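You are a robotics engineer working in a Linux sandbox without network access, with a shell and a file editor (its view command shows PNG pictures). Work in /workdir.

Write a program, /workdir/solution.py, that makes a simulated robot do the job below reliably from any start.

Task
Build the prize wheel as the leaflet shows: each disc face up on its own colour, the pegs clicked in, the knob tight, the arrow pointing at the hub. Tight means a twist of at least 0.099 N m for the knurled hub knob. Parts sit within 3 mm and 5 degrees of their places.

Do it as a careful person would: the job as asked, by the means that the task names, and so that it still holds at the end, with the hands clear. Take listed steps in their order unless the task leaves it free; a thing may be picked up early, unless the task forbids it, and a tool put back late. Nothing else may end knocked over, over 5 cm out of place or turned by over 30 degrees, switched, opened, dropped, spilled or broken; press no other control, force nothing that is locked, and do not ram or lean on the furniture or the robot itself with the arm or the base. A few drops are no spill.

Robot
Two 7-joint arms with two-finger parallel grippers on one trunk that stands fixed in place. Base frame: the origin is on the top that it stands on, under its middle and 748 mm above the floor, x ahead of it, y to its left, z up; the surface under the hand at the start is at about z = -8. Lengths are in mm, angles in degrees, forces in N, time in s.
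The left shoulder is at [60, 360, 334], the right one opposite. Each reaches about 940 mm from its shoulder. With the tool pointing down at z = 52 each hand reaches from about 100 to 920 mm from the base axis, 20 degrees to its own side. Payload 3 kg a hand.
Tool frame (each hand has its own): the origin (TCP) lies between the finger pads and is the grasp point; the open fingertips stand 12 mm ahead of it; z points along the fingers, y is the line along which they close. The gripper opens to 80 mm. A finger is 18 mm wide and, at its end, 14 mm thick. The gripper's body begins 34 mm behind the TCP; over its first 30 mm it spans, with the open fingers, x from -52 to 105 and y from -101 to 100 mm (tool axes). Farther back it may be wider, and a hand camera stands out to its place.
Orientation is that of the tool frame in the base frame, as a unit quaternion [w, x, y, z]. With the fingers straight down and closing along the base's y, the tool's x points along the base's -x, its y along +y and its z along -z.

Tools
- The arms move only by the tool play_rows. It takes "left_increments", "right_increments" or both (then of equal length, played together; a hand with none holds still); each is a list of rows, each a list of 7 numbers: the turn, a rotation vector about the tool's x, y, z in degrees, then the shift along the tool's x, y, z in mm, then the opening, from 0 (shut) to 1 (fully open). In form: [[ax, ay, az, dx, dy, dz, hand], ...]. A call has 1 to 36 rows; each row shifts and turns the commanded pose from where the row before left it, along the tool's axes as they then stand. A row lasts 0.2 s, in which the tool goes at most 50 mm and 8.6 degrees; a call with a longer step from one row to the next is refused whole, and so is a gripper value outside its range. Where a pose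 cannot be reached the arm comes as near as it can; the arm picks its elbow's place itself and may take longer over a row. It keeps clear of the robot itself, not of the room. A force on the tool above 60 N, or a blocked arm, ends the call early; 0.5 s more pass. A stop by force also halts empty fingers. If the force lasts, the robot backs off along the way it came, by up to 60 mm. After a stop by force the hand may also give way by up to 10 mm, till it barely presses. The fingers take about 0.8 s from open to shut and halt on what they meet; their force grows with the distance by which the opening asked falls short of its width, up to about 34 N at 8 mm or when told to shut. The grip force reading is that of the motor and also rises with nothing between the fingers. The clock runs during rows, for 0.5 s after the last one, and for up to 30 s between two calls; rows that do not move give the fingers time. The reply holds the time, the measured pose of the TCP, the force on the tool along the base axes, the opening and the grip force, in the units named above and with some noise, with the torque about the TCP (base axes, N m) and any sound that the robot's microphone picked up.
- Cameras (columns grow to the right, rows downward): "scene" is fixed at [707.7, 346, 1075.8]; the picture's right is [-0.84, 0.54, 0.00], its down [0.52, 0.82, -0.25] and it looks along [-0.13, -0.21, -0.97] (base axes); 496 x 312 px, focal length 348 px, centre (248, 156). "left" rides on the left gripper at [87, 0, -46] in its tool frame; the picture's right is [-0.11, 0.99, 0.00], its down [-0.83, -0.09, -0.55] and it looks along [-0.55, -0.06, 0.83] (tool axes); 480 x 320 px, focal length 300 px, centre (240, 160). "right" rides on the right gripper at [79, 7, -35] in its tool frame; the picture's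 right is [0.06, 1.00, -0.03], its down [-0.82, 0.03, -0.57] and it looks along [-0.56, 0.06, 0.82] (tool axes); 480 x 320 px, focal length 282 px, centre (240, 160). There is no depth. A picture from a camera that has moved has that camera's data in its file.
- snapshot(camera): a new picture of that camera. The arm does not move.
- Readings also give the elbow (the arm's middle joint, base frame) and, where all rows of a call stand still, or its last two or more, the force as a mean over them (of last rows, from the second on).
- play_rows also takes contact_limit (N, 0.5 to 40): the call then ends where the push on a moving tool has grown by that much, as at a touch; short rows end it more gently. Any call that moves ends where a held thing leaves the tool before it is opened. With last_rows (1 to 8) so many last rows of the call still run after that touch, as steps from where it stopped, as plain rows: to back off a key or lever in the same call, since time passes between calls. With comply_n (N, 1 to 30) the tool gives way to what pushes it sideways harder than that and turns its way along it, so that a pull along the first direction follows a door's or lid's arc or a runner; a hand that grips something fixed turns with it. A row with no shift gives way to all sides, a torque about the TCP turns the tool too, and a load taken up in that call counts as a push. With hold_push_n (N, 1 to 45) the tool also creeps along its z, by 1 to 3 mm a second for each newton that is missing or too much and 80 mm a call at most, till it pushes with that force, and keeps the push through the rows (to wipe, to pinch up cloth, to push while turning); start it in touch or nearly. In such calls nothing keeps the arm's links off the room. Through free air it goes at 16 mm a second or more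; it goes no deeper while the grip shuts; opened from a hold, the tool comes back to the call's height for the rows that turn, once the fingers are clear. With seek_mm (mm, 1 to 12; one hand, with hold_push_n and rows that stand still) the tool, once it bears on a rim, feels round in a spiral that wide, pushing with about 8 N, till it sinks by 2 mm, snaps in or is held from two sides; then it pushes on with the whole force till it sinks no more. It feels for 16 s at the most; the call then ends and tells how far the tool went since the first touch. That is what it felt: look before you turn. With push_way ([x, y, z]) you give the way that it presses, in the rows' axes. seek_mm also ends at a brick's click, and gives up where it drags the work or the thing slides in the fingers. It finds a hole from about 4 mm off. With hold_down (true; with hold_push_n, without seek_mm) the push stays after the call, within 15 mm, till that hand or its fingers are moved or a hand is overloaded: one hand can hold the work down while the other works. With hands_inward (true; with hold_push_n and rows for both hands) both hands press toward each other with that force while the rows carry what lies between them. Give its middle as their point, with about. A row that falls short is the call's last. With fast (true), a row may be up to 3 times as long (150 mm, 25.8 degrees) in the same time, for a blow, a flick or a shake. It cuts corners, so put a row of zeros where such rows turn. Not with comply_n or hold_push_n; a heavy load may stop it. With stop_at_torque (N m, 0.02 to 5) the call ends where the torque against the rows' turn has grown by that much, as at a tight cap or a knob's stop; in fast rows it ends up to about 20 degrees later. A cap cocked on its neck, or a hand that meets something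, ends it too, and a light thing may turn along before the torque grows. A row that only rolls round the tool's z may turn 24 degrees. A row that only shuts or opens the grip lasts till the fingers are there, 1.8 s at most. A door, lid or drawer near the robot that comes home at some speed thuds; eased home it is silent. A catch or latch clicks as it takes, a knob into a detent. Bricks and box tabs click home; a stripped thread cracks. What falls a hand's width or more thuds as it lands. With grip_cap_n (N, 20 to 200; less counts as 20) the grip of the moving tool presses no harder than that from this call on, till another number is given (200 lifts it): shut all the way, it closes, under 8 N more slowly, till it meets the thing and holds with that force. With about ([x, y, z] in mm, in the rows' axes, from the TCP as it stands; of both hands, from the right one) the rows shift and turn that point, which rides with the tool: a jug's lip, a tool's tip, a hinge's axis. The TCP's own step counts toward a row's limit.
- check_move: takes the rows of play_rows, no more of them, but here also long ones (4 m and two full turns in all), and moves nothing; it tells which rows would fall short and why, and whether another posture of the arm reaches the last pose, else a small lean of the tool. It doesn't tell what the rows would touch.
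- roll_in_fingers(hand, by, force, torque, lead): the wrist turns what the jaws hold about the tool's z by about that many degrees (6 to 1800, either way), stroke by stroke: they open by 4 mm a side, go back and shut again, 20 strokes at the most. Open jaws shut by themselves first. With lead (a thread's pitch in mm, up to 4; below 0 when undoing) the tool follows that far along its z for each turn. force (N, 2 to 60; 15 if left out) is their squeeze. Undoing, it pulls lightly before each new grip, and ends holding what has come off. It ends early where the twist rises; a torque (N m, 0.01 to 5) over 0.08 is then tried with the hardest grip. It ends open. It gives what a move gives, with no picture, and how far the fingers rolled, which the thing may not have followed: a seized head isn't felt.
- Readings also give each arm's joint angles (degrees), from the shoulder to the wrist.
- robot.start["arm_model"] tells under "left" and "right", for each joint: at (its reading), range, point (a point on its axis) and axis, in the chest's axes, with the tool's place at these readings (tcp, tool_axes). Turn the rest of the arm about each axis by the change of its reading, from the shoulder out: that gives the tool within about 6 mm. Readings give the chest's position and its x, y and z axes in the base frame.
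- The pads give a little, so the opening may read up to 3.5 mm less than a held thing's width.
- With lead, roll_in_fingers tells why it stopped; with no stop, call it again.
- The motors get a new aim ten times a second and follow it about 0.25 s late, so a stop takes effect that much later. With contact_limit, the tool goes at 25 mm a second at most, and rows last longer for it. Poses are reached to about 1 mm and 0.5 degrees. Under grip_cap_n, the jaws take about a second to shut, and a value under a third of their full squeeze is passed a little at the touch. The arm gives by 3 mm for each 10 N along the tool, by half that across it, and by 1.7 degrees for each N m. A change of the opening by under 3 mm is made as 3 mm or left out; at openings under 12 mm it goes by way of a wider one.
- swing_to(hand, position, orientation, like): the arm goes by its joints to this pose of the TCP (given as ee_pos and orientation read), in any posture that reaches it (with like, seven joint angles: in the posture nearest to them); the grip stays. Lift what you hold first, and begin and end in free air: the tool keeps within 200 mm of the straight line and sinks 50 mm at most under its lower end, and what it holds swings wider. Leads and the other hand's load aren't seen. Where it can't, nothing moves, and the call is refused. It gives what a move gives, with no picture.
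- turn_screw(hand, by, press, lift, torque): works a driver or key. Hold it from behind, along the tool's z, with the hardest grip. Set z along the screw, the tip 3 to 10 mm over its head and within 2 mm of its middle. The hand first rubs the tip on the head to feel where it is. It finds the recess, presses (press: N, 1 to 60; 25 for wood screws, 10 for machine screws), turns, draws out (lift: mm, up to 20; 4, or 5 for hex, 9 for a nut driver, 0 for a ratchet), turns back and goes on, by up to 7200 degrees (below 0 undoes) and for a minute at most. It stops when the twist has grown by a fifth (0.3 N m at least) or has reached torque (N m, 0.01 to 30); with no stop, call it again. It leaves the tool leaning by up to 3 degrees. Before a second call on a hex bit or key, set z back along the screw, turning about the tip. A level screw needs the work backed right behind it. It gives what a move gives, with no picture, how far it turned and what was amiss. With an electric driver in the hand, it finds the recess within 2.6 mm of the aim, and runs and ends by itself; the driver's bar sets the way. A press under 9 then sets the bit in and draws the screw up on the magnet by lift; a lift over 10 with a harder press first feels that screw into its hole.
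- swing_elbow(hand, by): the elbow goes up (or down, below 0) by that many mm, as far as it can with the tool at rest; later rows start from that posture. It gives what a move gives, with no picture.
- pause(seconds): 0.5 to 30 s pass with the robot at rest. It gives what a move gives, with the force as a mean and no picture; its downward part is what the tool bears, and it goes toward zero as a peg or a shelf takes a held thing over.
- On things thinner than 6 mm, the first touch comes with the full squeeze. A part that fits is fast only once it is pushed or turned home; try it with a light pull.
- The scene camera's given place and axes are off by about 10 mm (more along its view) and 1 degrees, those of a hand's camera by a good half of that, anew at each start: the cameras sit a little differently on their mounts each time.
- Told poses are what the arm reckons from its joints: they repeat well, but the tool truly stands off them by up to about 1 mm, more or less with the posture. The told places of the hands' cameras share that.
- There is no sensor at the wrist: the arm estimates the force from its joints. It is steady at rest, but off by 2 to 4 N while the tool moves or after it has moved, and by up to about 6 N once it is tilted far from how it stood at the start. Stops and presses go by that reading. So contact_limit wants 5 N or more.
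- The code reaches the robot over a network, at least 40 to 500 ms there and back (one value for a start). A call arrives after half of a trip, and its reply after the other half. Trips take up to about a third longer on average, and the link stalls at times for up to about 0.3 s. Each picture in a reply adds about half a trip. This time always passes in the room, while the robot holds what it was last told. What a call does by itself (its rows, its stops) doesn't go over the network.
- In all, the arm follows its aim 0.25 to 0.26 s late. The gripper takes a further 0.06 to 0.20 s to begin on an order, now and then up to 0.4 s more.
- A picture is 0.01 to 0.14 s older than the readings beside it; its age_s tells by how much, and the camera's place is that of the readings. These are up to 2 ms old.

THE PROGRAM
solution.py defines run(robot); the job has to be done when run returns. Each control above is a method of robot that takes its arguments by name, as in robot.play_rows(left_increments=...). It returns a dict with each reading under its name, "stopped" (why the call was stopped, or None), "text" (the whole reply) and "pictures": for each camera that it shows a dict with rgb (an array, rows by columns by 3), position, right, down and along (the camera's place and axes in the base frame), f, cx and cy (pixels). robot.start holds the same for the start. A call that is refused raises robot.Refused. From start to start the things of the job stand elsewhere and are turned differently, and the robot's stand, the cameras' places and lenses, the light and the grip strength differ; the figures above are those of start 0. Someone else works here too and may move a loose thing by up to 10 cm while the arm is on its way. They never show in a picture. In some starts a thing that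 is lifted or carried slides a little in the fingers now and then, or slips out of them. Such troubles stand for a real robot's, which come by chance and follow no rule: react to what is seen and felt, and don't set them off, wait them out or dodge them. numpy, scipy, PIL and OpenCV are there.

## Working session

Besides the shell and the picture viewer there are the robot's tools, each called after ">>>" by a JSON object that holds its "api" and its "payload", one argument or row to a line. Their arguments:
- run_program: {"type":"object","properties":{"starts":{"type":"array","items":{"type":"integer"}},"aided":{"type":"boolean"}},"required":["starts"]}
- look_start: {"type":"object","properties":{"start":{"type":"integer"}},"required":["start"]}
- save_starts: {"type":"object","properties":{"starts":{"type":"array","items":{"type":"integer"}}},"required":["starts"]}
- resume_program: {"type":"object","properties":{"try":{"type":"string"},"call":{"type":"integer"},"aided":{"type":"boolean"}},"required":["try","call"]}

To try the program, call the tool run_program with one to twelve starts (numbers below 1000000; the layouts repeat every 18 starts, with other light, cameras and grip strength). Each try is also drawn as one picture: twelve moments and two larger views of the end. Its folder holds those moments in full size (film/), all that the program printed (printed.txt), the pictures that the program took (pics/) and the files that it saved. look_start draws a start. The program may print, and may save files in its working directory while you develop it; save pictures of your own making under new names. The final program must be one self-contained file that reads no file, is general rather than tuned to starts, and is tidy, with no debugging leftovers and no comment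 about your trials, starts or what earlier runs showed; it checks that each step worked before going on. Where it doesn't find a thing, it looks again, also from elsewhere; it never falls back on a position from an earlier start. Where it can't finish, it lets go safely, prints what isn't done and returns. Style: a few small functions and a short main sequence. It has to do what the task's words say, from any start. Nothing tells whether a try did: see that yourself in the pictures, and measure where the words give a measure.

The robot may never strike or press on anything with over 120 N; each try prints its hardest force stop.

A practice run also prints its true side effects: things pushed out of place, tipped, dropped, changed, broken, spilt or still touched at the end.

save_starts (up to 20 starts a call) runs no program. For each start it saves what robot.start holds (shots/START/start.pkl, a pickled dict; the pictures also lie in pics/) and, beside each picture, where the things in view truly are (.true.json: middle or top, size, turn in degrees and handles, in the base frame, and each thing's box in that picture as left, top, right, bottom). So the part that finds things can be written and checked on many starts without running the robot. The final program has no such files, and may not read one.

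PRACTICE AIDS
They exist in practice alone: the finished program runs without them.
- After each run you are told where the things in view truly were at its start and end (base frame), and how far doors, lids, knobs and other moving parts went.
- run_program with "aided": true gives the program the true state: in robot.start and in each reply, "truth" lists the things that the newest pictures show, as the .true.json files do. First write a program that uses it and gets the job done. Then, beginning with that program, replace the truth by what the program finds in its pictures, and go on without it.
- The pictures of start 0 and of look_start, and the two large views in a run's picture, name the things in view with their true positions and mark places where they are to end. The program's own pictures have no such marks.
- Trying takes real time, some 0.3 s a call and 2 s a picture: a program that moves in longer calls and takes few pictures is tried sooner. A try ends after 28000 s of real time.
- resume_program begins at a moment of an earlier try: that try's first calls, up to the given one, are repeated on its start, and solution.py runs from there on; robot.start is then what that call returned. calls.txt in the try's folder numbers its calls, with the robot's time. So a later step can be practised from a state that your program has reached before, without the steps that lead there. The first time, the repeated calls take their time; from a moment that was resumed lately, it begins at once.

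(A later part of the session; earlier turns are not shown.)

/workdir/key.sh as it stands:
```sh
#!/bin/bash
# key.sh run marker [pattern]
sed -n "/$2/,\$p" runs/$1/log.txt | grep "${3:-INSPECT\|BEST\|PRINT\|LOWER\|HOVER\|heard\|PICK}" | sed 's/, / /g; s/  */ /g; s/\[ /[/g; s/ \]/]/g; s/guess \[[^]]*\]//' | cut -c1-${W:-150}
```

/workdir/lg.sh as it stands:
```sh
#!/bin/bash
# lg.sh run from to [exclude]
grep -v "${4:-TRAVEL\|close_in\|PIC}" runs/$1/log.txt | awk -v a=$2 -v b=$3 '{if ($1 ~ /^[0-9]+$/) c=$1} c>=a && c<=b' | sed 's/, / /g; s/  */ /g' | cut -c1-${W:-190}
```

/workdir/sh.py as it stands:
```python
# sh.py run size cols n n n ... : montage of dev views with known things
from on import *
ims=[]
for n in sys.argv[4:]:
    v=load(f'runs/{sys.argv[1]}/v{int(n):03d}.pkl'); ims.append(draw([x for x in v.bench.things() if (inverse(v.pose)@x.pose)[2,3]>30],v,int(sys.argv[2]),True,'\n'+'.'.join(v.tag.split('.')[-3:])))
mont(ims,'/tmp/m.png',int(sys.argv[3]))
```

>>> {"api": "run_program", "payload": {
  "starts": [21,22,23,26,29,32,33,34],
  "aided": true
}}

```text
start 21: the program ran to its end; ended at 1304 s after 675 calls; force stops 0; side effects: none; picture: runs/027_start21/film.png
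truly, at the start (base frame, mm): prize wheel stand middle [500.0, 110.0, 31.0], turned 77.0 degrees; nylon bearing middle [671.0, -122.0, 2.0], turned 36.0 degrees; six-colour prize wheel middle [451.0, -210.0, 24.0], turned 2.0 degrees; red prize disc middle [342.0, 401.0, 3.0], turned 144.0 degrees; yellow prize disc middle [563.0, 450.0, 15.0], turned 156.0 degrees; green prize disc middle [412.0, 312.0, 15.0], turned 33.0 degrees; orange prize disc middle [328.0, 488.0, 3.0], turned -111.0 degrees; blue prize disc middle [519.0, 504.0, 15.0], turned 3.0 degrees; purple prize disc middle [486.0, 296.0, 15.0], turned 7.0 degrees; pointer post middle [606.0, -282.0, 42.0], turned 9.0 degrees; arrow pointer middle [690.0, 432.0, 13.0], turned 27.0 degrees; rim peg middle [582.0, 249.0, 2.0], turned -88.0 degrees; rim peg middle [586.0, 350.0, 23.0], turned 2.0 degrees; rim peg middle [617.0, 404.0, 13.0], turned 57.0 degrees; rim peg middle [610.0, 251.0, 2.0], turned -133.0 degrees; rim peg middle [664.0, 304.0, 13.0], turned 97.0 degrees
truly, at the end (base frame, mm): prize wheel stand middle [498.0, 108.0, 31.0], turned 74.0 degrees; six-colour prize wheel middle [498.0, 108.0, 42.0], turned 81.0 degrees; red prize disc middle [508.0, 167.0, 40.0], turned 180.0 degrees; yellow prize disc middle [452.0, 146.0, 40.0], turned 77.0 degrees; green prize disc middle [442.0, 86.0, 40.0], turned -156.0 degrees; orange prize disc middle [489.0, 49.0, 40.0], turned -152.0 degrees; blue prize disc middle [544.0, 70.0, 40.0], turned -53.0 degrees; purple prize disc middle [555.0, 129.0, 40.0], turned -47.0 degrees; pointer post middle [434.0, 222.0, 49.0], turned 119.0 degrees; arrow pointer middle [439.0, 215.0, 76.0], turned 120.0 degrees; rim peg middle [411.0, 122.0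, 51.0], turned -85.0 degrees; rim peg middle [553.0, 176.0, 50.0], turned -84.0 degrees; rim peg middle [467.0, 190.0, 50.0], turned -174.0 degrees; knurled hub knob middle [498.0, 108.0, 68.0], turned -64.0 degrees; blue station plug middle [450.0, -396.0, 1.0], turned -90.0 degrees; green station plug middle [451.0, -361.0, 1.0], turned -90.0 degrees
Mishap: the fingers met something beside the peg
end 1304.3 calls 675 pics 159

start 22: the program ran to its end; ended at 1408 s after 794 calls; force stops 0; side effects: none; picture: runs/027_start22/film.png
truly, at the start (base frame, mm): prize wheel stand middle [498.0, 38.0, 33.0], turned 79.0 degrees; nylon bearing middle [661.0, -171.0, 13.0], turned 28.0 degrees; six-colour prize wheel middle [469.0, -257.0, 26.0], turned -49.0 degrees; red prize disc middle [342.0, 359.0, 2.0], turned 19.0 degrees; yellow prize disc middle [468.0, 446.0, 15.0], turned 68.0 degrees; green prize disc middle [479.0, 245.0, 15.0], turned 25.0 degrees; orange prize disc middle [335.0, 442.0, 2.0], turned -119.0 degrees; blue prize disc middle [403.0, 294.0, 15.0], turned 72.0 degrees; purple prize disc middle [521.0, 352.0, 15.0], turned -121.0 degrees; pointer post middle [635.0, -344.0, 45.0], turned 85.0 degrees; arrow pointer middle [560.0, 511.0, 1.0], turned -176.0 degrees; rim peg middle [573.0, 256.0, 13.0], turned 67.0 degrees; rim peg middle [618.0, 294.0, 13.0], turned 58.0 degrees; rim peg middle [597.0, 386.0, 13.0], turned 66.0 degrees; rim peg middle [682.0, 242.0, 13.0], turned -126.0 degrees; rim peg middle [695.0, 331.0, 13.0], turned 81.0 degrees
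truly, at the end (base frame, mm): prize wheel stand middle [498.0, 37.0, 33.0], turned 78.0 degrees; six-colour prize wheel middle [498.0, 36.0, 45.0], turned 48.0 degrees; red prize disc middle [542.0, 85.0, 43.0], turned 53.0 degrees; yellow prize disc middle [477.0, 99.0, 43.0], turned 41.0 degrees; green prize disc middle [433.0, 50.0, 43.0], turned 133.0 degrees; orange prize disc middle [454.0, -13.0, 43.0], turned 154.0 degrees; blue prize disc middle [518.0, -26.0, 43.0], turned 29.0 degrees; purple prize disc middle [563.0, 23.0, 43.0], turned -117.0 degrees; pointer post middle [419.0, 157.0, 52.0], turned 123.0 degrees; arrow pointer middle [560.0, 511.0, 1.0], turned -176.0 degrees; knurled hub knob middle [498.0, 37.0, 74.0], turned -127.0 degrees; yellow station plug middle [469.0, 521.0, 0.0], turned 90.0 degrees; green station plug middle [454.0, -403.0, 0.0], turned -90.0 degrees; blue station plug middle [454.0, -438.0, 0.0], turned -90.0 degrees; red station plug middle [551.0, 534.0, 0.0], turned 76.0 degrees; purple station plug middle [452.0, 614.0, 0.0], turned 84.0 degrees
Mishap: the fingers met something beside the arrow
Mishap: the fingers met something beside the arrow
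Mishap: the fingers met something beside the arrow
Mishap: the fingers met something beside the arrow
Mishap: the fingers met something beside the arrow
Mishap: the fingers met something beside the arrow
Not done: arrow
end 1408.2 calls 794 pics 201

start 23: the program ran to its end; ended at 2053 s after 1379 calls; force stops 5, the hardest at 88 N; side effects: none; picture: runs/027_start23/film.png
truly, at the start (base frame, mm): prize wheel stand middle [465.0, 71.0, 25.0], turned 77.0 degrees; nylon bearing middle [667.0, -10.0, -4.0], turned -112.0 degrees; six-colour prize wheel middle [452.0, -234.0, 19.0], turned 177.0 degrees; red prize disc middle [526.0, 353.0, 9.0], turned -89.0 degrees; yellow prize disc middle [424.0, 337.0, 9.0], turned -72.0 degrees; green prize disc middle [411.0, 252.0, 9.0], turned -37.0 degrees; orange prize disc middle [384.0, 488.0, -2.0], turned 62.0 degrees; blue prize disc middle [479.0, 297.0, 9.0], turned 2.0 degrees; purple prize disc middle [472.0, 423.0, 9.0], turned -27.0 degrees; pointer post middle [625.0, -269.0, 36.0], turned 76.0 degrees; arrow pointer middle [568.0, 559.0, -4.0], turned 156.0 degrees; rim peg middle [588.0, 289.0, 20.0], turned 100.0 degrees; rim peg middle [599.0, 331.0, 7.0], turned 106.0 degrees; rim peg middle [585.0, 378.0, 18.0], turned 123.0 degrees; rim peg middle [633.0, 271.0, 18.0], turned -2.0 degrees; rim peg middle [700.0, 271.0, -4.0], turned -77.0 degrees
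truly, at the end (base frame, mm): prize wheel stand middle [455.0, 87.0, 25.0], turned 84.0 degrees; six-colour prize wheel middle [455.0, 87.0, 36.0], turned -75.0 degrees; red prize disc middle [470.0, 30.0, 34.0], turned -27.0 degrees; yellow prize disc middle [512.0, 72.0, 34.0], turned 42.0 degrees; green prize disc middle [496.0, 130.0, 34.0], turned 128.0 degrees; orange prize disc middle [439.0, 144.0, 34.0], turned 179.0 degrees; blue prize disc middle [398.0, 102.0, 34.0], turned 101.0 degrees; purple prize disc middle [413.0, 45.0, 34.0], turned -139.0 degrees; pointer post middle [374.0, 187.0, 43.0], turned -51.0 degrees; arrow pointer middle [379.0, 180.0, 70.0], turned 130.0 degrees; rim peg middle [477.0, 172.0, 45.0], turned 28.0 degrees; rim peg middle [371.0, 64.0, 44.0], turned 136.0 degrees; rim peg middle [393.0, 148.0, 44.0], turned -120.0 degrees; knurled hub knob middle [455.0, 87.0, 62.0], turned -150.0 degrees; red station plug middle [460.0, 509.0, -4.0], turned 56.0 degrees; yellow station plug middle [472.0, 560.0, -4.0], turned 86.0 degrees
Mishap: the peg slipped out of the fingers
Mishap: the fingers met something beside the peg
Mishap: the peg does not go into its socket
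Mishap: the peg does not go into its socket
Mishap: the wheel is no longer where it was
Mishap: the wheel is no longer where it was
end 2053.2 calls 1379 pics 275

start 26: the program ran to its end; ended at 1305 s after 706 calls; force stops 0; side effects: none; picture: runs/027_start26/film.png
truly, at the start (base frame, mm): prize wheel stand middle [530.0, 57.0, 35.0], turned 85.0 degrees; nylon bearing middle [631.0, -199.0, 14.0], turned -14.0 degrees; six-colour prize wheel middle [465.0, -234.0, 27.0], turned 145.0 degrees; red prize disc middle [366.0, 385.0, 10.0], turned -40.0 degrees; yellow prize disc middle [522.0, 328.0, 16.0], turned -147.0 degrees; green prize disc middle [354.0, 206.0, 3.0], turned 64.0 degrees; orange prize disc middle [379.0, 463.0, 11.0], turned -122.0 degrees; blue prize disc middle [490.0, 238.0, 16.0], turned -137.0 degrees; purple prize disc middle [512.0, 434.0, 16.0], turned -19.0 degrees; pointer post middle [618.0, -351.0, 47.0], turned 65.0 degrees; arrow pointer middle [593.0, 450.0, 14.0], turned 105.0 degrees; rim peg middle [631.0, 185.0, 1.0], turned 80.0 degrees; rim peg middle [555.0, 274.0, 14.0], turned 130.0 degrees; rim peg middle [619.0, 322.0, 14.0], turned -154.0 degrees; rim peg middle [652.0, 251.0, 26.0], turned -125.0 degrees; rim peg middle [701.0, 249.0, 14.0], turned 131.0 degrees
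truly, at the end (base frame, mm): prize wheel stand middle [528.0, 55.0, 35.0], turned 85.0 degrees; six-colour prize wheel middle [529.0, 55.0, 47.0], turned -110.0 degrees; red prize disc middle [506.0, -9.0, 45.0], turned -88.0 degrees; yellow prize disc middle [572.0, 3.0, 45.0], turned -153.0 degrees; green prize disc middle [596.0, 67.0, 45.0], turned -150.0 degrees; orange prize disc middle [552.0, 119.0, 45.0], turned -128.0 degrees; blue prize disc middle [485.0, 107.0, 45.0], turned -96.0 degrees; purple prize disc middle [462.0, 44.0, 45.0], turned -55.0 degrees; pointer post middle [434.0, 168.0, 55.0], turned 40.0 degrees; arrow pointer middle [440.0, 160.0, 85.0], turned 131.0 degrees; rim peg middle [452.0, -9.0, 56.0], turned -64.0 degrees; rim peg middle [622.0, 21.0, 56.0], turned -95.0 degrees; rim peg middle [435.0, 89.0, 56.0], turned 85.0 degrees; rim peg middle [546.0, -43.0, 56.0], turned 151.0 degrees; rim peg middle [605.0, 119.0, 56.0], turned 115.0 degrees; rim peg middle [511.0, 153.0, 56.0], turned 143.0 degrees
Mishap: the knob is no longer where it was
end 1304.8 calls 706 pics 159

start 29: the program ran to its end; ended at 1417 s after 727 calls; force stops 0; side effects: none; picture: runs/027_start29/film.png
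truly, at the start (base frame, mm): prize wheel stand middle [522.0, 20.0, 31.0], turned 92.0 degrees; nylon bearing middle [721.0, -185.0, 11.0], turned -76.0 degrees; six-colour prize wheel middle [508.0, -258.0, 23.0], turned -30.0 degrees; red prize disc middle [332.0, 324.0, 0.0], turned -120.0 degrees; yellow prize disc middle [433.0, 231.0, 13.0], turned -135.0 degrees; green prize disc middle [460.0, 421.0, 13.0], turned -151.0 degrees; orange prize disc middle [353.0, 438.0, 11.0], turned -20.0 degrees; blue prize disc middle [502.0, 255.0, 13.0], turned -149.0 degrees; purple prize disc middle [483.0, 343.0, 13.0], turned 180.0 degrees; pointer post middle [680.0, -336.0, 43.0], turned -160.0 degrees; arrow pointer middle [624.0, 540.0, -2.0], turned 10.0 degrees; rim peg middle [536.0, 190.0, -2.0], turned 22.0 degrees; rim peg middle [601.0, 263.0, 11.0], turned 100.0 degrees; rim peg middle [629.0, 356.0, 11.0], turned -3.0 degrees; rim peg middle [685.0, 181.0, -2.0], turned -97.0 degrees; rim peg middle [635.0, 277.0, 22.0], turned -75.0 degrees
truly, at the end (base frame, mm): prize wheel stand middle [522.0, 20.0, 31.0], turned 92.0 degrees; six-colour prize wheel middle [522.0, 20.0, 43.0], turned 167.0 degrees; red prize disc middle [457.0, 34.0, 41.0], turned 77.0 degrees; yellow prize disc middle [476.0, -29.0, 41.0], turned -134.0 degrees; green prize disc middle [542.0, -44.0, 41.0], turned -105.0 degrees; orange prize disc middle [587.0, 5.0, 41.0], turned -40.0 degrees; blue prize disc middle [567.0, 69.0, 41.0], turned -147.0 degrees; purple prize disc middle [502.0, 83.0, 41.0], turned 152.0 degrees; pointer post middle [416.0, 118.0, 51.0], turned -133.0 degrees; arrow pointer middle [423.0, 111.0, 81.0], turned 137.0 degrees; rim peg middle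 [450.0, 86.0, 52.0], turned -119.0 degrees; rim peg middle [544.0, 115.0, 52.0], turned 165.0 degrees; rim peg middle [429.0, -10.0, 52.0], turned -57.0 degrees; knurled hub knob middle [522.0, 20.0, 72.0], turned 108.0 degrees; yellow station plug middle [455.0, 522.0, -3.0], turned 91.0 degrees; green station plug middle [488.0, -438.0, -3.0], turned -88.0 degrees
Mishap: the post is no longer where it was
end 1416.8 calls 727 pics 165

start 32: the program ran to its end; ended at 483 s after 165 calls; force stops 0; side effects: none; picture: runs/027_start32/film.png
truly, at the start (base frame, mm): prize wheel stand middle [488.0, 36.0, 37.0], turned 79.0 degrees; nylon bearing middle [628.0, -220.0, 18.0], turned -22.0 degrees; six-colour prize wheel middle [477.0, -269.0, 30.0], turned -10.0 degrees; red prize disc middle [539.0, 280.0, 19.0], turned 40.0 degrees; yellow prize disc middle [437.0, 217.0, 19.0], turned -123.0 degrees; green prize disc middle [437.0, 313.0, 19.0], turned -64.0 degrees; orange prize disc middle [356.0, 414.0, 7.0], turned -15.0 degrees; blue prize disc middle [546.0, 437.0, 14.0], turned -139.0 degrees; purple prize disc middle [499.0, 219.0, 19.0], turned -99.0 degrees; pointer post middle [628.0, -365.0, 48.0], turned -54.0 degrees; arrow pointer middle [692.0, 408.0, 18.0], turned -106.0 degrees; rim peg middle [592.0, 234.0, 18.0], turned 139.0 degrees; rim peg middle [622.0, 273.0, 29.0], turned -162.0 degrees; rim peg middle [617.0, 302.0, 29.0], turned 45.0 degrees; rim peg middle [699.0, 180.0, 18.0], turned 101.0 degrees; rim peg middle [720.0, 268.0, 18.0], turned 115.0 degrees
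truly, at the end (base frame, mm): prize wheel stand middle [488.0, 36.0, 37.0], turned 79.0 degrees; nylon bearing middle [488.0, 36.0, 25.0], turned -4.0 degrees; six-colour prize wheel middle [480.0, -262.0, 44.0], turned -10.0 degrees; red prize disc middle [539.0, 280.0, 19.0], turned 40.0 degrees; yellow prize disc middle [437.0, 217.0, 19.0], turned -123.0 degrees; green prize disc middle [437.0, 313.0, 19.0], turned -64.0 degrees; orange prize disc middle [356.0, 414.0, 7.0], turned -15.0 degrees; blue prize disc middle [546.0, 437.0, 14.0], turned -139.0 degrees; purple prize disc middle [499.0, 219.0, 19.0], turned -99.0 degrees; pointer post middle [628.0, -365.0, 48.0], turned -54.0 degrees; arrow pointer middle [692.0, 408.0, 18.0], turned -106.0 degrees; rim peg middle [592.0, 234.0, 18.0], turned 139.0 degrees; rim peg middle [622.0, 273.0, 29.0], turned -162.0 degrees; rim peg middle [617.0, 302.0, 29.0], turned 45.0 degrees; rim peg middle [699.0, 180.0, 18.0], turned 101.0 degrees; rim peg middle [720.0, 268.0, 18.0], turned 115.0 degrees
Mishap: the wheel slipped out of the fingers
Mishap: no wheel is to be seen
Mishap: no wheel is to be seen
Mishap: no wheel is to be seen
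Mishap: no wheel is to be seen
Mishap: no wheel is to be seen
Not done: wheel, knob, disc, peg, disc, post, arrow
end 483.2 calls 165 pics 69

start 33: the program ran to its end; ended at 1270 s after 677 calls; force stops 0; side effects: none; picture: runs/027_start33/film.png
truly, at the start (base frame, mm): prize wheel stand middle [479.0, 70.0, 35.0], turned 83.0 degrees; nylon bearing middle [645.0, -116.0, 16.0], turned 87.0 degrees; six-colour prize wheel middle [460.0, -197.0, 28.0], turned -31.0 degrees; red prize disc middle [405.0, 410.0, 17.0], turned 9.0 degrees; yellow prize disc middle [489.0, 241.0, 17.0], turned -76.0 degrees; green prize disc middle [394.0, 334.0, 17.0], turned -151.0 degrees; blue prize disc middle [514.0, 321.0, 17.0], turned 112.0 degrees; purple prize disc middle [515.0, 449.0, 17.0], turned -33.0 degrees; pointer post middle [622.0, -280.0, 47.0], turned 19.0 degrees; arrow pointer middle [618.0, 539.0, 4.0], turned -119.0 degrees; rim peg middle [538.0, 246.0, 16.0], turned -176.0 degrees; rim peg middle [654.0, 282.0, 16.0], turned 124.0 degrees; rim peg middle [587.0, 357.0, 27.0], turned -35.0 degrees; rim peg middle [667.0, 194.0, 4.0], turned 175.0 degrees; rim peg middle [694.0, 312.0, 16.0], turned -46.0 degrees; rim peg middle [646.0, 332.0, 16.0], turned 39.0 degrees
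truly, at the end (base frame, mm): prize wheel stand middle [479.0, 69.0, 35.0], turned 83.0 degrees; six-colour prize wheel middle [479.0, 69.0, 47.0], turned 53.0 degrees; red prize disc middle [518.0, 120.0, 44.0], turned 46.0 degrees; yellow prize disc middle [454.0, 128.0, 44.0], turned -158.0 degrees; green prize disc middle [415.0, 77.0, 44.0], turned 51.0 degrees; orange prize disc middle [440.0, 18.0, 44.0], turned 27.0 degrees; blue prize disc middle [504.0, 10.0, 44.0], turned 75.0 degrees; purple prize disc middle [543.0, 61.0, 44.0], turned -11.0 degrees; pointer post middle [393.0, 179.0, 54.0], turned -52.0 degrees; arrow pointer middle [399.0, 172.0, 83.0], turned 128.0 degrees; rim peg middle [490.0, 162.0, 55.0], turned 156.0 degrees; rim peg middle [404.0, 126.0, 55.0], turned -127.0 degrees; rim peg middle [566.0, 106.0, 55.0], turned 125.0 degrees; knurled hub knob middle [479.0, 69.0, 74.0], turned 33.0 degrees; yellow station plug middle [470.0, 578.0, 3.0], turned 87.0 degrees; red station plug middle [423.0, 546.0, 3.0], turned 62.0 degrees
end 1269.9 calls 677 pics 151

start 34: the program ran to its end; ended at 1930 s after 1017 calls; force stops 0; side effects: none; picture: runs/027_start34/film.png
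truly, at the start (base frame, mm): prize wheel stand middle [486.0, 58.0, 33.0], turned 100.0 degrees; nylon bearing middle [651.0, -158.0, 13.0], turned 13.0 degrees; six-colour prize wheel middle [501.0, -235.0, 25.0], turned -36.0 degrees; red prize disc middle [426.0, 430.0, 15.0], turned 29.0 degrees; yellow prize disc middle [476.0, 328.0, 15.0], turned 49.0 degrees; green prize disc middle [390.0, 247.0, 15.0], turned -94.0 degrees; orange prize disc middle [272.0, 434.0, 2.0], turned -78.0 degrees; blue prize disc middle [349.0, 397.0, 15.0], turned 94.0 degrees; purple prize disc middle [462.0, 247.0, 15.0], turned 82.0 degrees; pointer post middle [672.0, -312.0, 45.0], turned 144.0 degrees; arrow pointer middle [501.0, 570.0, 1.0], turned 3.0 degrees; rim peg middle [526.0, 240.0, 13.0], turned 124.0 degrees; rim peg middle [611.0, 306.0, 13.0], turned -132.0 degrees; rim peg middle [559.0, 419.0, 13.0], turned 89.0 degrees; rim peg middle [630.0, 238.0, 0.0], turned -94.0 degrees; rim peg middle [650.0, 347.0, 13.0], turned 86.0 degrees
truly, at the end (base frame, mm): prize wheel stand middle [485.0, 53.0, 33.0], turned 97.0 degrees; six-colour prize wheel middle [485.0, 53.0, 45.0], turned 55.0 degrees; red prize disc middle [523.0, 107.0, 43.0], turned 55.0 degrees; yellow prize disc middle [457.0, 113.0, 43.0], turned 31.0 degrees; green prize disc middle [419.0, 59.0, 43.0], turned 96.0 degrees; orange prize disc middle [447.0, -1.0, 43.0], turned 139.0 degrees; blue prize disc middle [513.0, -7.0, 43.0], turned 73.0 degrees; purple prize disc middle [551.0, 48.0, 43.0], turned -133.0 degrees; pointer post middle [372.0, 142.0, 52.0], turned -128.0 degrees; arrow pointer middle [380.0, 136.0, 83.0], turned 143.0 degrees; rim peg middle [494.0, 150.0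, 54.0], turned -141.0 degrees; rim peg middle [405.0, 109.0, 54.0], turned -113.0 degrees; knurled hub knob middle [485.0, 53.0, 74.0], turned -48.0 degrees; green station plug middle [501.0, -403.0, 0.0], turned -83.0 degrees; blue station plug middle [506.0, -438.0, 0.0], turned -83.0 degrees; red station plug middle [387.0, 537.0, 0.0], turned -78.0 degrees
Mishap: the peg is no longer where it was
Mishap: the peg is no longer where it was
Mishap: the peg is no longer where it was
Mishap: the peg is no longer where it was
Mishap: the peg is no longer where it was
end 1930.2 calls 1017 pics 296
```

```bash
cd /workdir; ./py chk.py '027*' | cut -c1-250; W=170 ./lg.sh 027_start32 50 70 "TRAVEL\|fly\|close_in"; W=150 ./key.sh 027_start22 "= arrow_points" "INSPECT\|BEST\|feel_to\|take.pick" | head -24
```

```text
027_start21 pegs ['1/8.0', '1/9.0', '1/8.0', '0/8.0', '2/8.0', '2/8.0'] tilts {}
    stand [('1bearing_is_on.', (500.0, 110.0, 77.0)), ('33knob_is_tight.', (499.0, 109.0, 74.0))]
    crowd [1.5, 1.5, 1.6, 1.6] [3.7, 5.0] peg tries 6 head 0 snaps 6 maxF 48.2
027_start22 pegs ['2/9.0', '1/9.0', '1/9.0', '2/9.0', '1/9.0', '1/9.0'] tilts {}
    crowd [2.6, 2.6, 2.8, 3.7] [0.6, 1.6] peg tries 6 head 0 snaps 6 maxF 29.9
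027_start23 pegs ['0/9.0', '1/9.0', '2/9.0', '1/8.0', '1/8.0', '0/8.0'] tilts {}
    stand [('1bearing_is_on.', (465.0, 71.0, 77.0)), ('51discs_are_in.t', (463.0, 71.0, 77.0)), ('203place_peg.hove', (455.0, 87.0, 84.0))]
    crowd [1.7, 1.9, 2.0, 4.0] [12.2, 14.3] peg tries 29 head 1 snaps 7 maxF 59.8
027_start26 pegs ['1/9.0', '0/9.0', '0/9.0', '0/9.0', '1/9.0'] tilts {}
    stand [('1bearing_is_on.', (530.0, 57.0, 85.0)), ('41knob_is_tight.', (528.0, 55.0, 85.0))]
    crowd [0.6, 0.7, 0.8, 3.7] [1.0, 1.8] peg tries 6 head 0 snaps 6 maxF 35.4
027_start29 pegs ['2/9.0', '0/9.0', '0/9.0', '1/9.0', '1/9.0', '1/9.0'] tilts {}
    crowd [0.7, 0.7, 0.7, 6.5] [1.5, 1.7] peg tries 6 head 0 snaps 6 maxF 41.9
027_start32 pegs [] tilts {'six-co': 8, 'blue p': 19}
    crowd [0.2, 0.2, 0.5] [0.1] peg tries 0 head 0 snaps 0 maxF 3.2
027_start33 pegs ['1/8.0', '1/8.0', '0/8.0', '0/8.0', '0/8.0', '0/8.0'] tilts {}
    crowd [0.5, 0.6, 0.6, 0.8] [1.5, 2.1] peg tries 6 head 0 snaps 6 maxF 35.0
027_start34 pegs ['2/9.0', '1/9.0', '1/9.0', '0/10.0', '2/9.0', '1/9.0'] tilts {}
    stand [('1bearing_is_on.', (486.0, 58.0, 100.0)), ('33knob_is_tight.', (485.0, 54.0, 97.0))]
    crowd [0.6, 0.7, 0.8, 8.9] [1.6, 1.7] peg tries 8 head 0 snaps 8 maxF 10.5
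 51 92.5 PIC 20 right mount_wheel.take.find.look_round.look
 53 95.8 PIC 21 right mount_wheel.take.find.look_round.look
 53 95.8 INSPECT guess [ 476.9 -269.1 21. ] 0.00 -> wheel [ 476.8 -269.2 21. ] tilt 0 ERR [-0.2 -0.2 0.9] true tilt 0 six-co c 0.56
 53 95.8 BEST_GRIP [ 476.8 -269.2 40.7] x [-1. 0.2 -0. ] open 48 crowd 0.2 z [ 0. -0. -1.]
 53 95.8 BEST_GRIP [ 476.8 -269.2 40.7] x [-1. 0.2 -0. ] open 48 crowd 0.2 z [ 0. -0. -1.]
 55 100.4 PIC 22 right mount_wheel.take.pick
 59 106.4 r grasp.feel_to 10 [476.6 -268.8 40.0] F [0.1 0.5 0.5] w 47.6 q [-14 149 22 13 6] 
 60 108.1 r grip.open 1 [476.5 -268.7 40.0] F [-0.8 -0.9 3.2] w 33.6 q [-14 149 22 13 6] 
 61 109.3 r grasp.move 3 [476.4 -268.4 64.2] F [0.1 0.3 -2.7] w 33.6 q [-18 150 18 16 9] 
 61 109.3 PICK held [-0.2 0. 19. ] [ -89.7 -156. -0.6]
 62 110.9 PRINT Mishap: the wheel slipped out of the fingers
 63 111.9 r recover.move 2 [477.3 -227.6 156.7] F [0.3 0.4 0.3] w 0.0 q [-22 149 0 31 17] 
 63 111.9 ===== wheel_is_on
 65 114.2 PIC 23 right mount_wheel.take.find.scan.look
 67 116.2 PIC 24 right mount_wheel.take.find.scan.look
 69 118.3 PIC 25 right mount_wheel.take.find.scan.look
 69 118.3 SCAN 
 638 1112.5 INSPECT  0.43 -> arrow [551.4 510.4 -5.8] tilt 0 ERR [1.3 -0.1 -0.6] true tilt 0 arrow c 0.43
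 638 1112.5 BEST_GRIP [551.4 510.4 8.8] x [-1. -0.1 -0.] open 33 crowd 2.1 z [0. 0. -1.]
 640 1116.0 PIC 142 left fit_arrow.take.pick
 644 1120.6 l grasp.feel_to 6 [552.0 510.5 17.7] F [2.2 0.8 1.5] w 33.0 q [-4 132 6 18 -17] {'stopped': 'TOUCH'}
 667 1165.2 INSPECT  0.43 -> arrow [551.2 510.3 -5.8] tilt 0 ERR [1.1 -0.1 -0.6] true tilt 0 arrow c 0.44
 667 1165.2 BEST_GRIP [551.2 510.3 10.3] x [-1. -0.1 0.2] open 33 crowd 2.6 z [-0.2 -0. -1.]
 669 1168.5 PIC 153 left fit_arrow.take.pick
 673 1173.1 l grasp.feel_to 6 [551.4 510.7 19.4] F [1.9 1.9 0.5] w 33.0 q [-4 124 -2 36 -11] {'stopped': 'TOUCH'}
 688 1201.5 INSPECT  0.59 -> arrow [551.7 510.7 -5.8] tilt 0 ERR [1.6 0.3 -0.6] true tilt 0 arrow c 0.41
 688 1201.5 BEST_GRIP [551.7 510.7 11.9] x [0.9 0.1 0.4] open 33 crowd 1.4 z [0.4 0. -0.9]
 690 1205.4 PIC 161 left fit_arrow.take.pick
 694 1209.9 l grasp.feel_to 5 [552.0 511.8 20.5] F [0.7 2.0 1.0] w 33.0 q [44 136 55 -25 101] {'stopped': 'TOUCH'}
 711 1244.4 INSPECT  0.58 -> arrow [551. 510.1 -5.8] tilt 0 ERR [0.9 -0.3 -0.6] true tilt 0 arrow c 0.40
 711 1244.4 BEST_GRIP [551. 510.1 8.8] x [-0.9 -0.4 -0.] open 33 crowd 3.7 z [0. 0. -1.]
 713 1247.9 PIC 169 left fit_arrow.take.pick
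 717 1252.4 l grasp.feel_to 6 [551.4 509.7 19.4] F [1.4 2.8 1.3] w 33.0 q [-4 132 6 18 2] {'stopped': 'TOUCH'}
 732 1281.1 INSPECT  0.58 -> arrow [551.1 510.2 -5.8] tilt 0 ERR [0.9 -0.2 -0.6] true tilt 0 arrow c 0.47
 732 1281.1 BEST_GRIP [551.1 510.2 11.9] x [-0.8 0.2 0.6] open 33 crowd 2.8 z [-0.6 0.2 -0.8]
 734 1284.8 PIC 177 left fit_arrow.take.pick
 738 1289.4 l grasp.feel_to 6 [551.8 510.9 20.6] F [-0.6 1.5 1.7] w 33.0 q [-6 106 -14 65 -19] {'stopped': 'TOUCH'}
 753 1317.8 INSPECT  0.15 -> None 
 763 1339.9 INSPECT  0.21 -> None 
 785 1391.4 INSPECT  0.48 -> arrow [551.6 510.3 -5.8] tilt 0 ERR [1.4 -0. -0.6] true tilt 0 arrow c 0.43
 785 1391.4 BEST_GRIP [551.6 510.3 10.3] x [0.9 0.4 0.2] open 33 crowd 2.6 z [0.2 0.1 -1.]
```

```bash
cd /workdir && grep "PIC" runs/027_start22/log.txt | awk '$4>=140 && $4<=141' | cut -c1-80; ./py sh.py 027_start22 300 3 140 141 142 && cp /tmp/m.png /tmp/m1.png && ./py sh.py 027_start32 300 3 23 24 25 && ./py -c "
import cv2,numpy as np
cv2.imwrite('/tmp/m.png',np.vstack([cv2.imread('/tmp/m1.png'),cv2.imread('/tmp/m.png')]))"; grep -B1 -A1 "PRINT.*slipped" runs/027_start32/log.txt | cut -c1-200
```

```text
 636 1109.5 PIC 140 left fit_arrow.take.find.look_round.look
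 638 1112.5 PIC 141 left fit_arrow.take.find.look_round.look
  62  110.9    r travel.fly 11 [477.8, -226.9, 126.1] F [0.2, -0.2, 0.3] w 0.0 q [-22 149   5  26  14] {'stopped': 'the held thing left the tool; the commanded pose is now the measured o'}
  62  110.9 PRINT Mishap: the wheel slipped out of the fingers
  63  111.9    r recover.move 2 [477.3, -227.6, 156.7] F [0.3, 0.4, 0.3] w 0.0 q [-22 149   0  31  17] 
```

View /tmp/m.png

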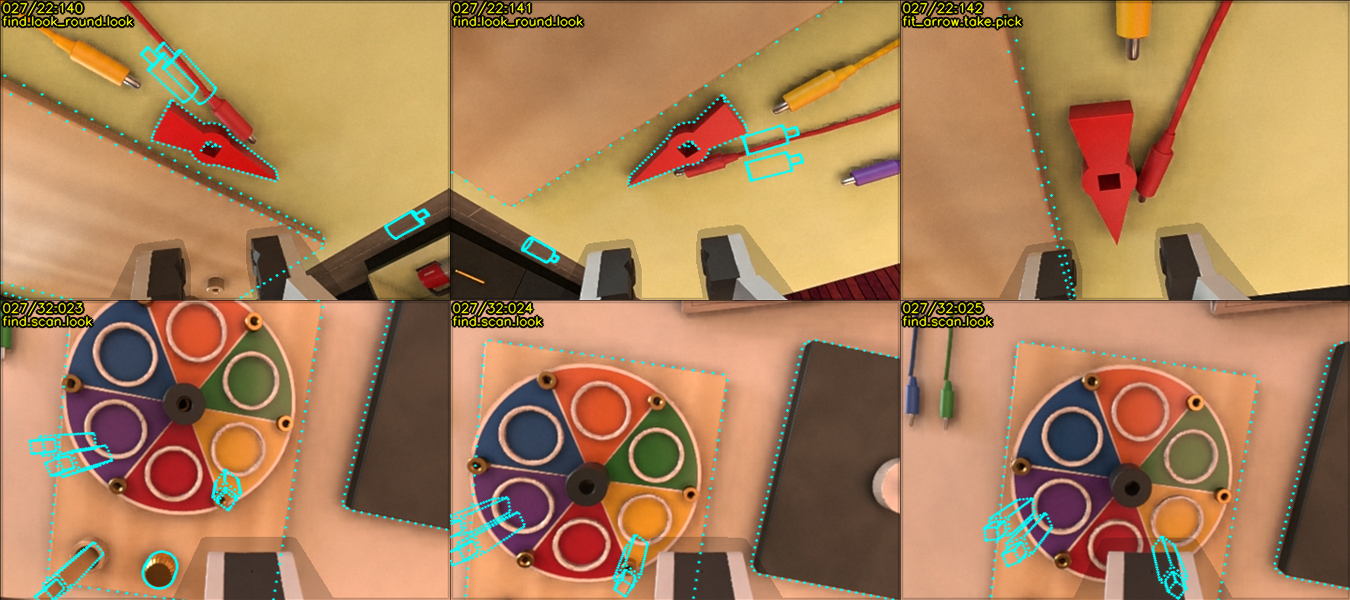

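```bash
cd /workdir && wc -l src/*.py
```

```text
  164 src/a_geom.py
   47 src/b_kin.py
  157 src/c_parts.py
  243 src/d_vision.py
  174 src/e_hand.py
  189 src/f_bench.py
  183 src/g_skills.py
  305 src/h_steps.py
 1462 total
```

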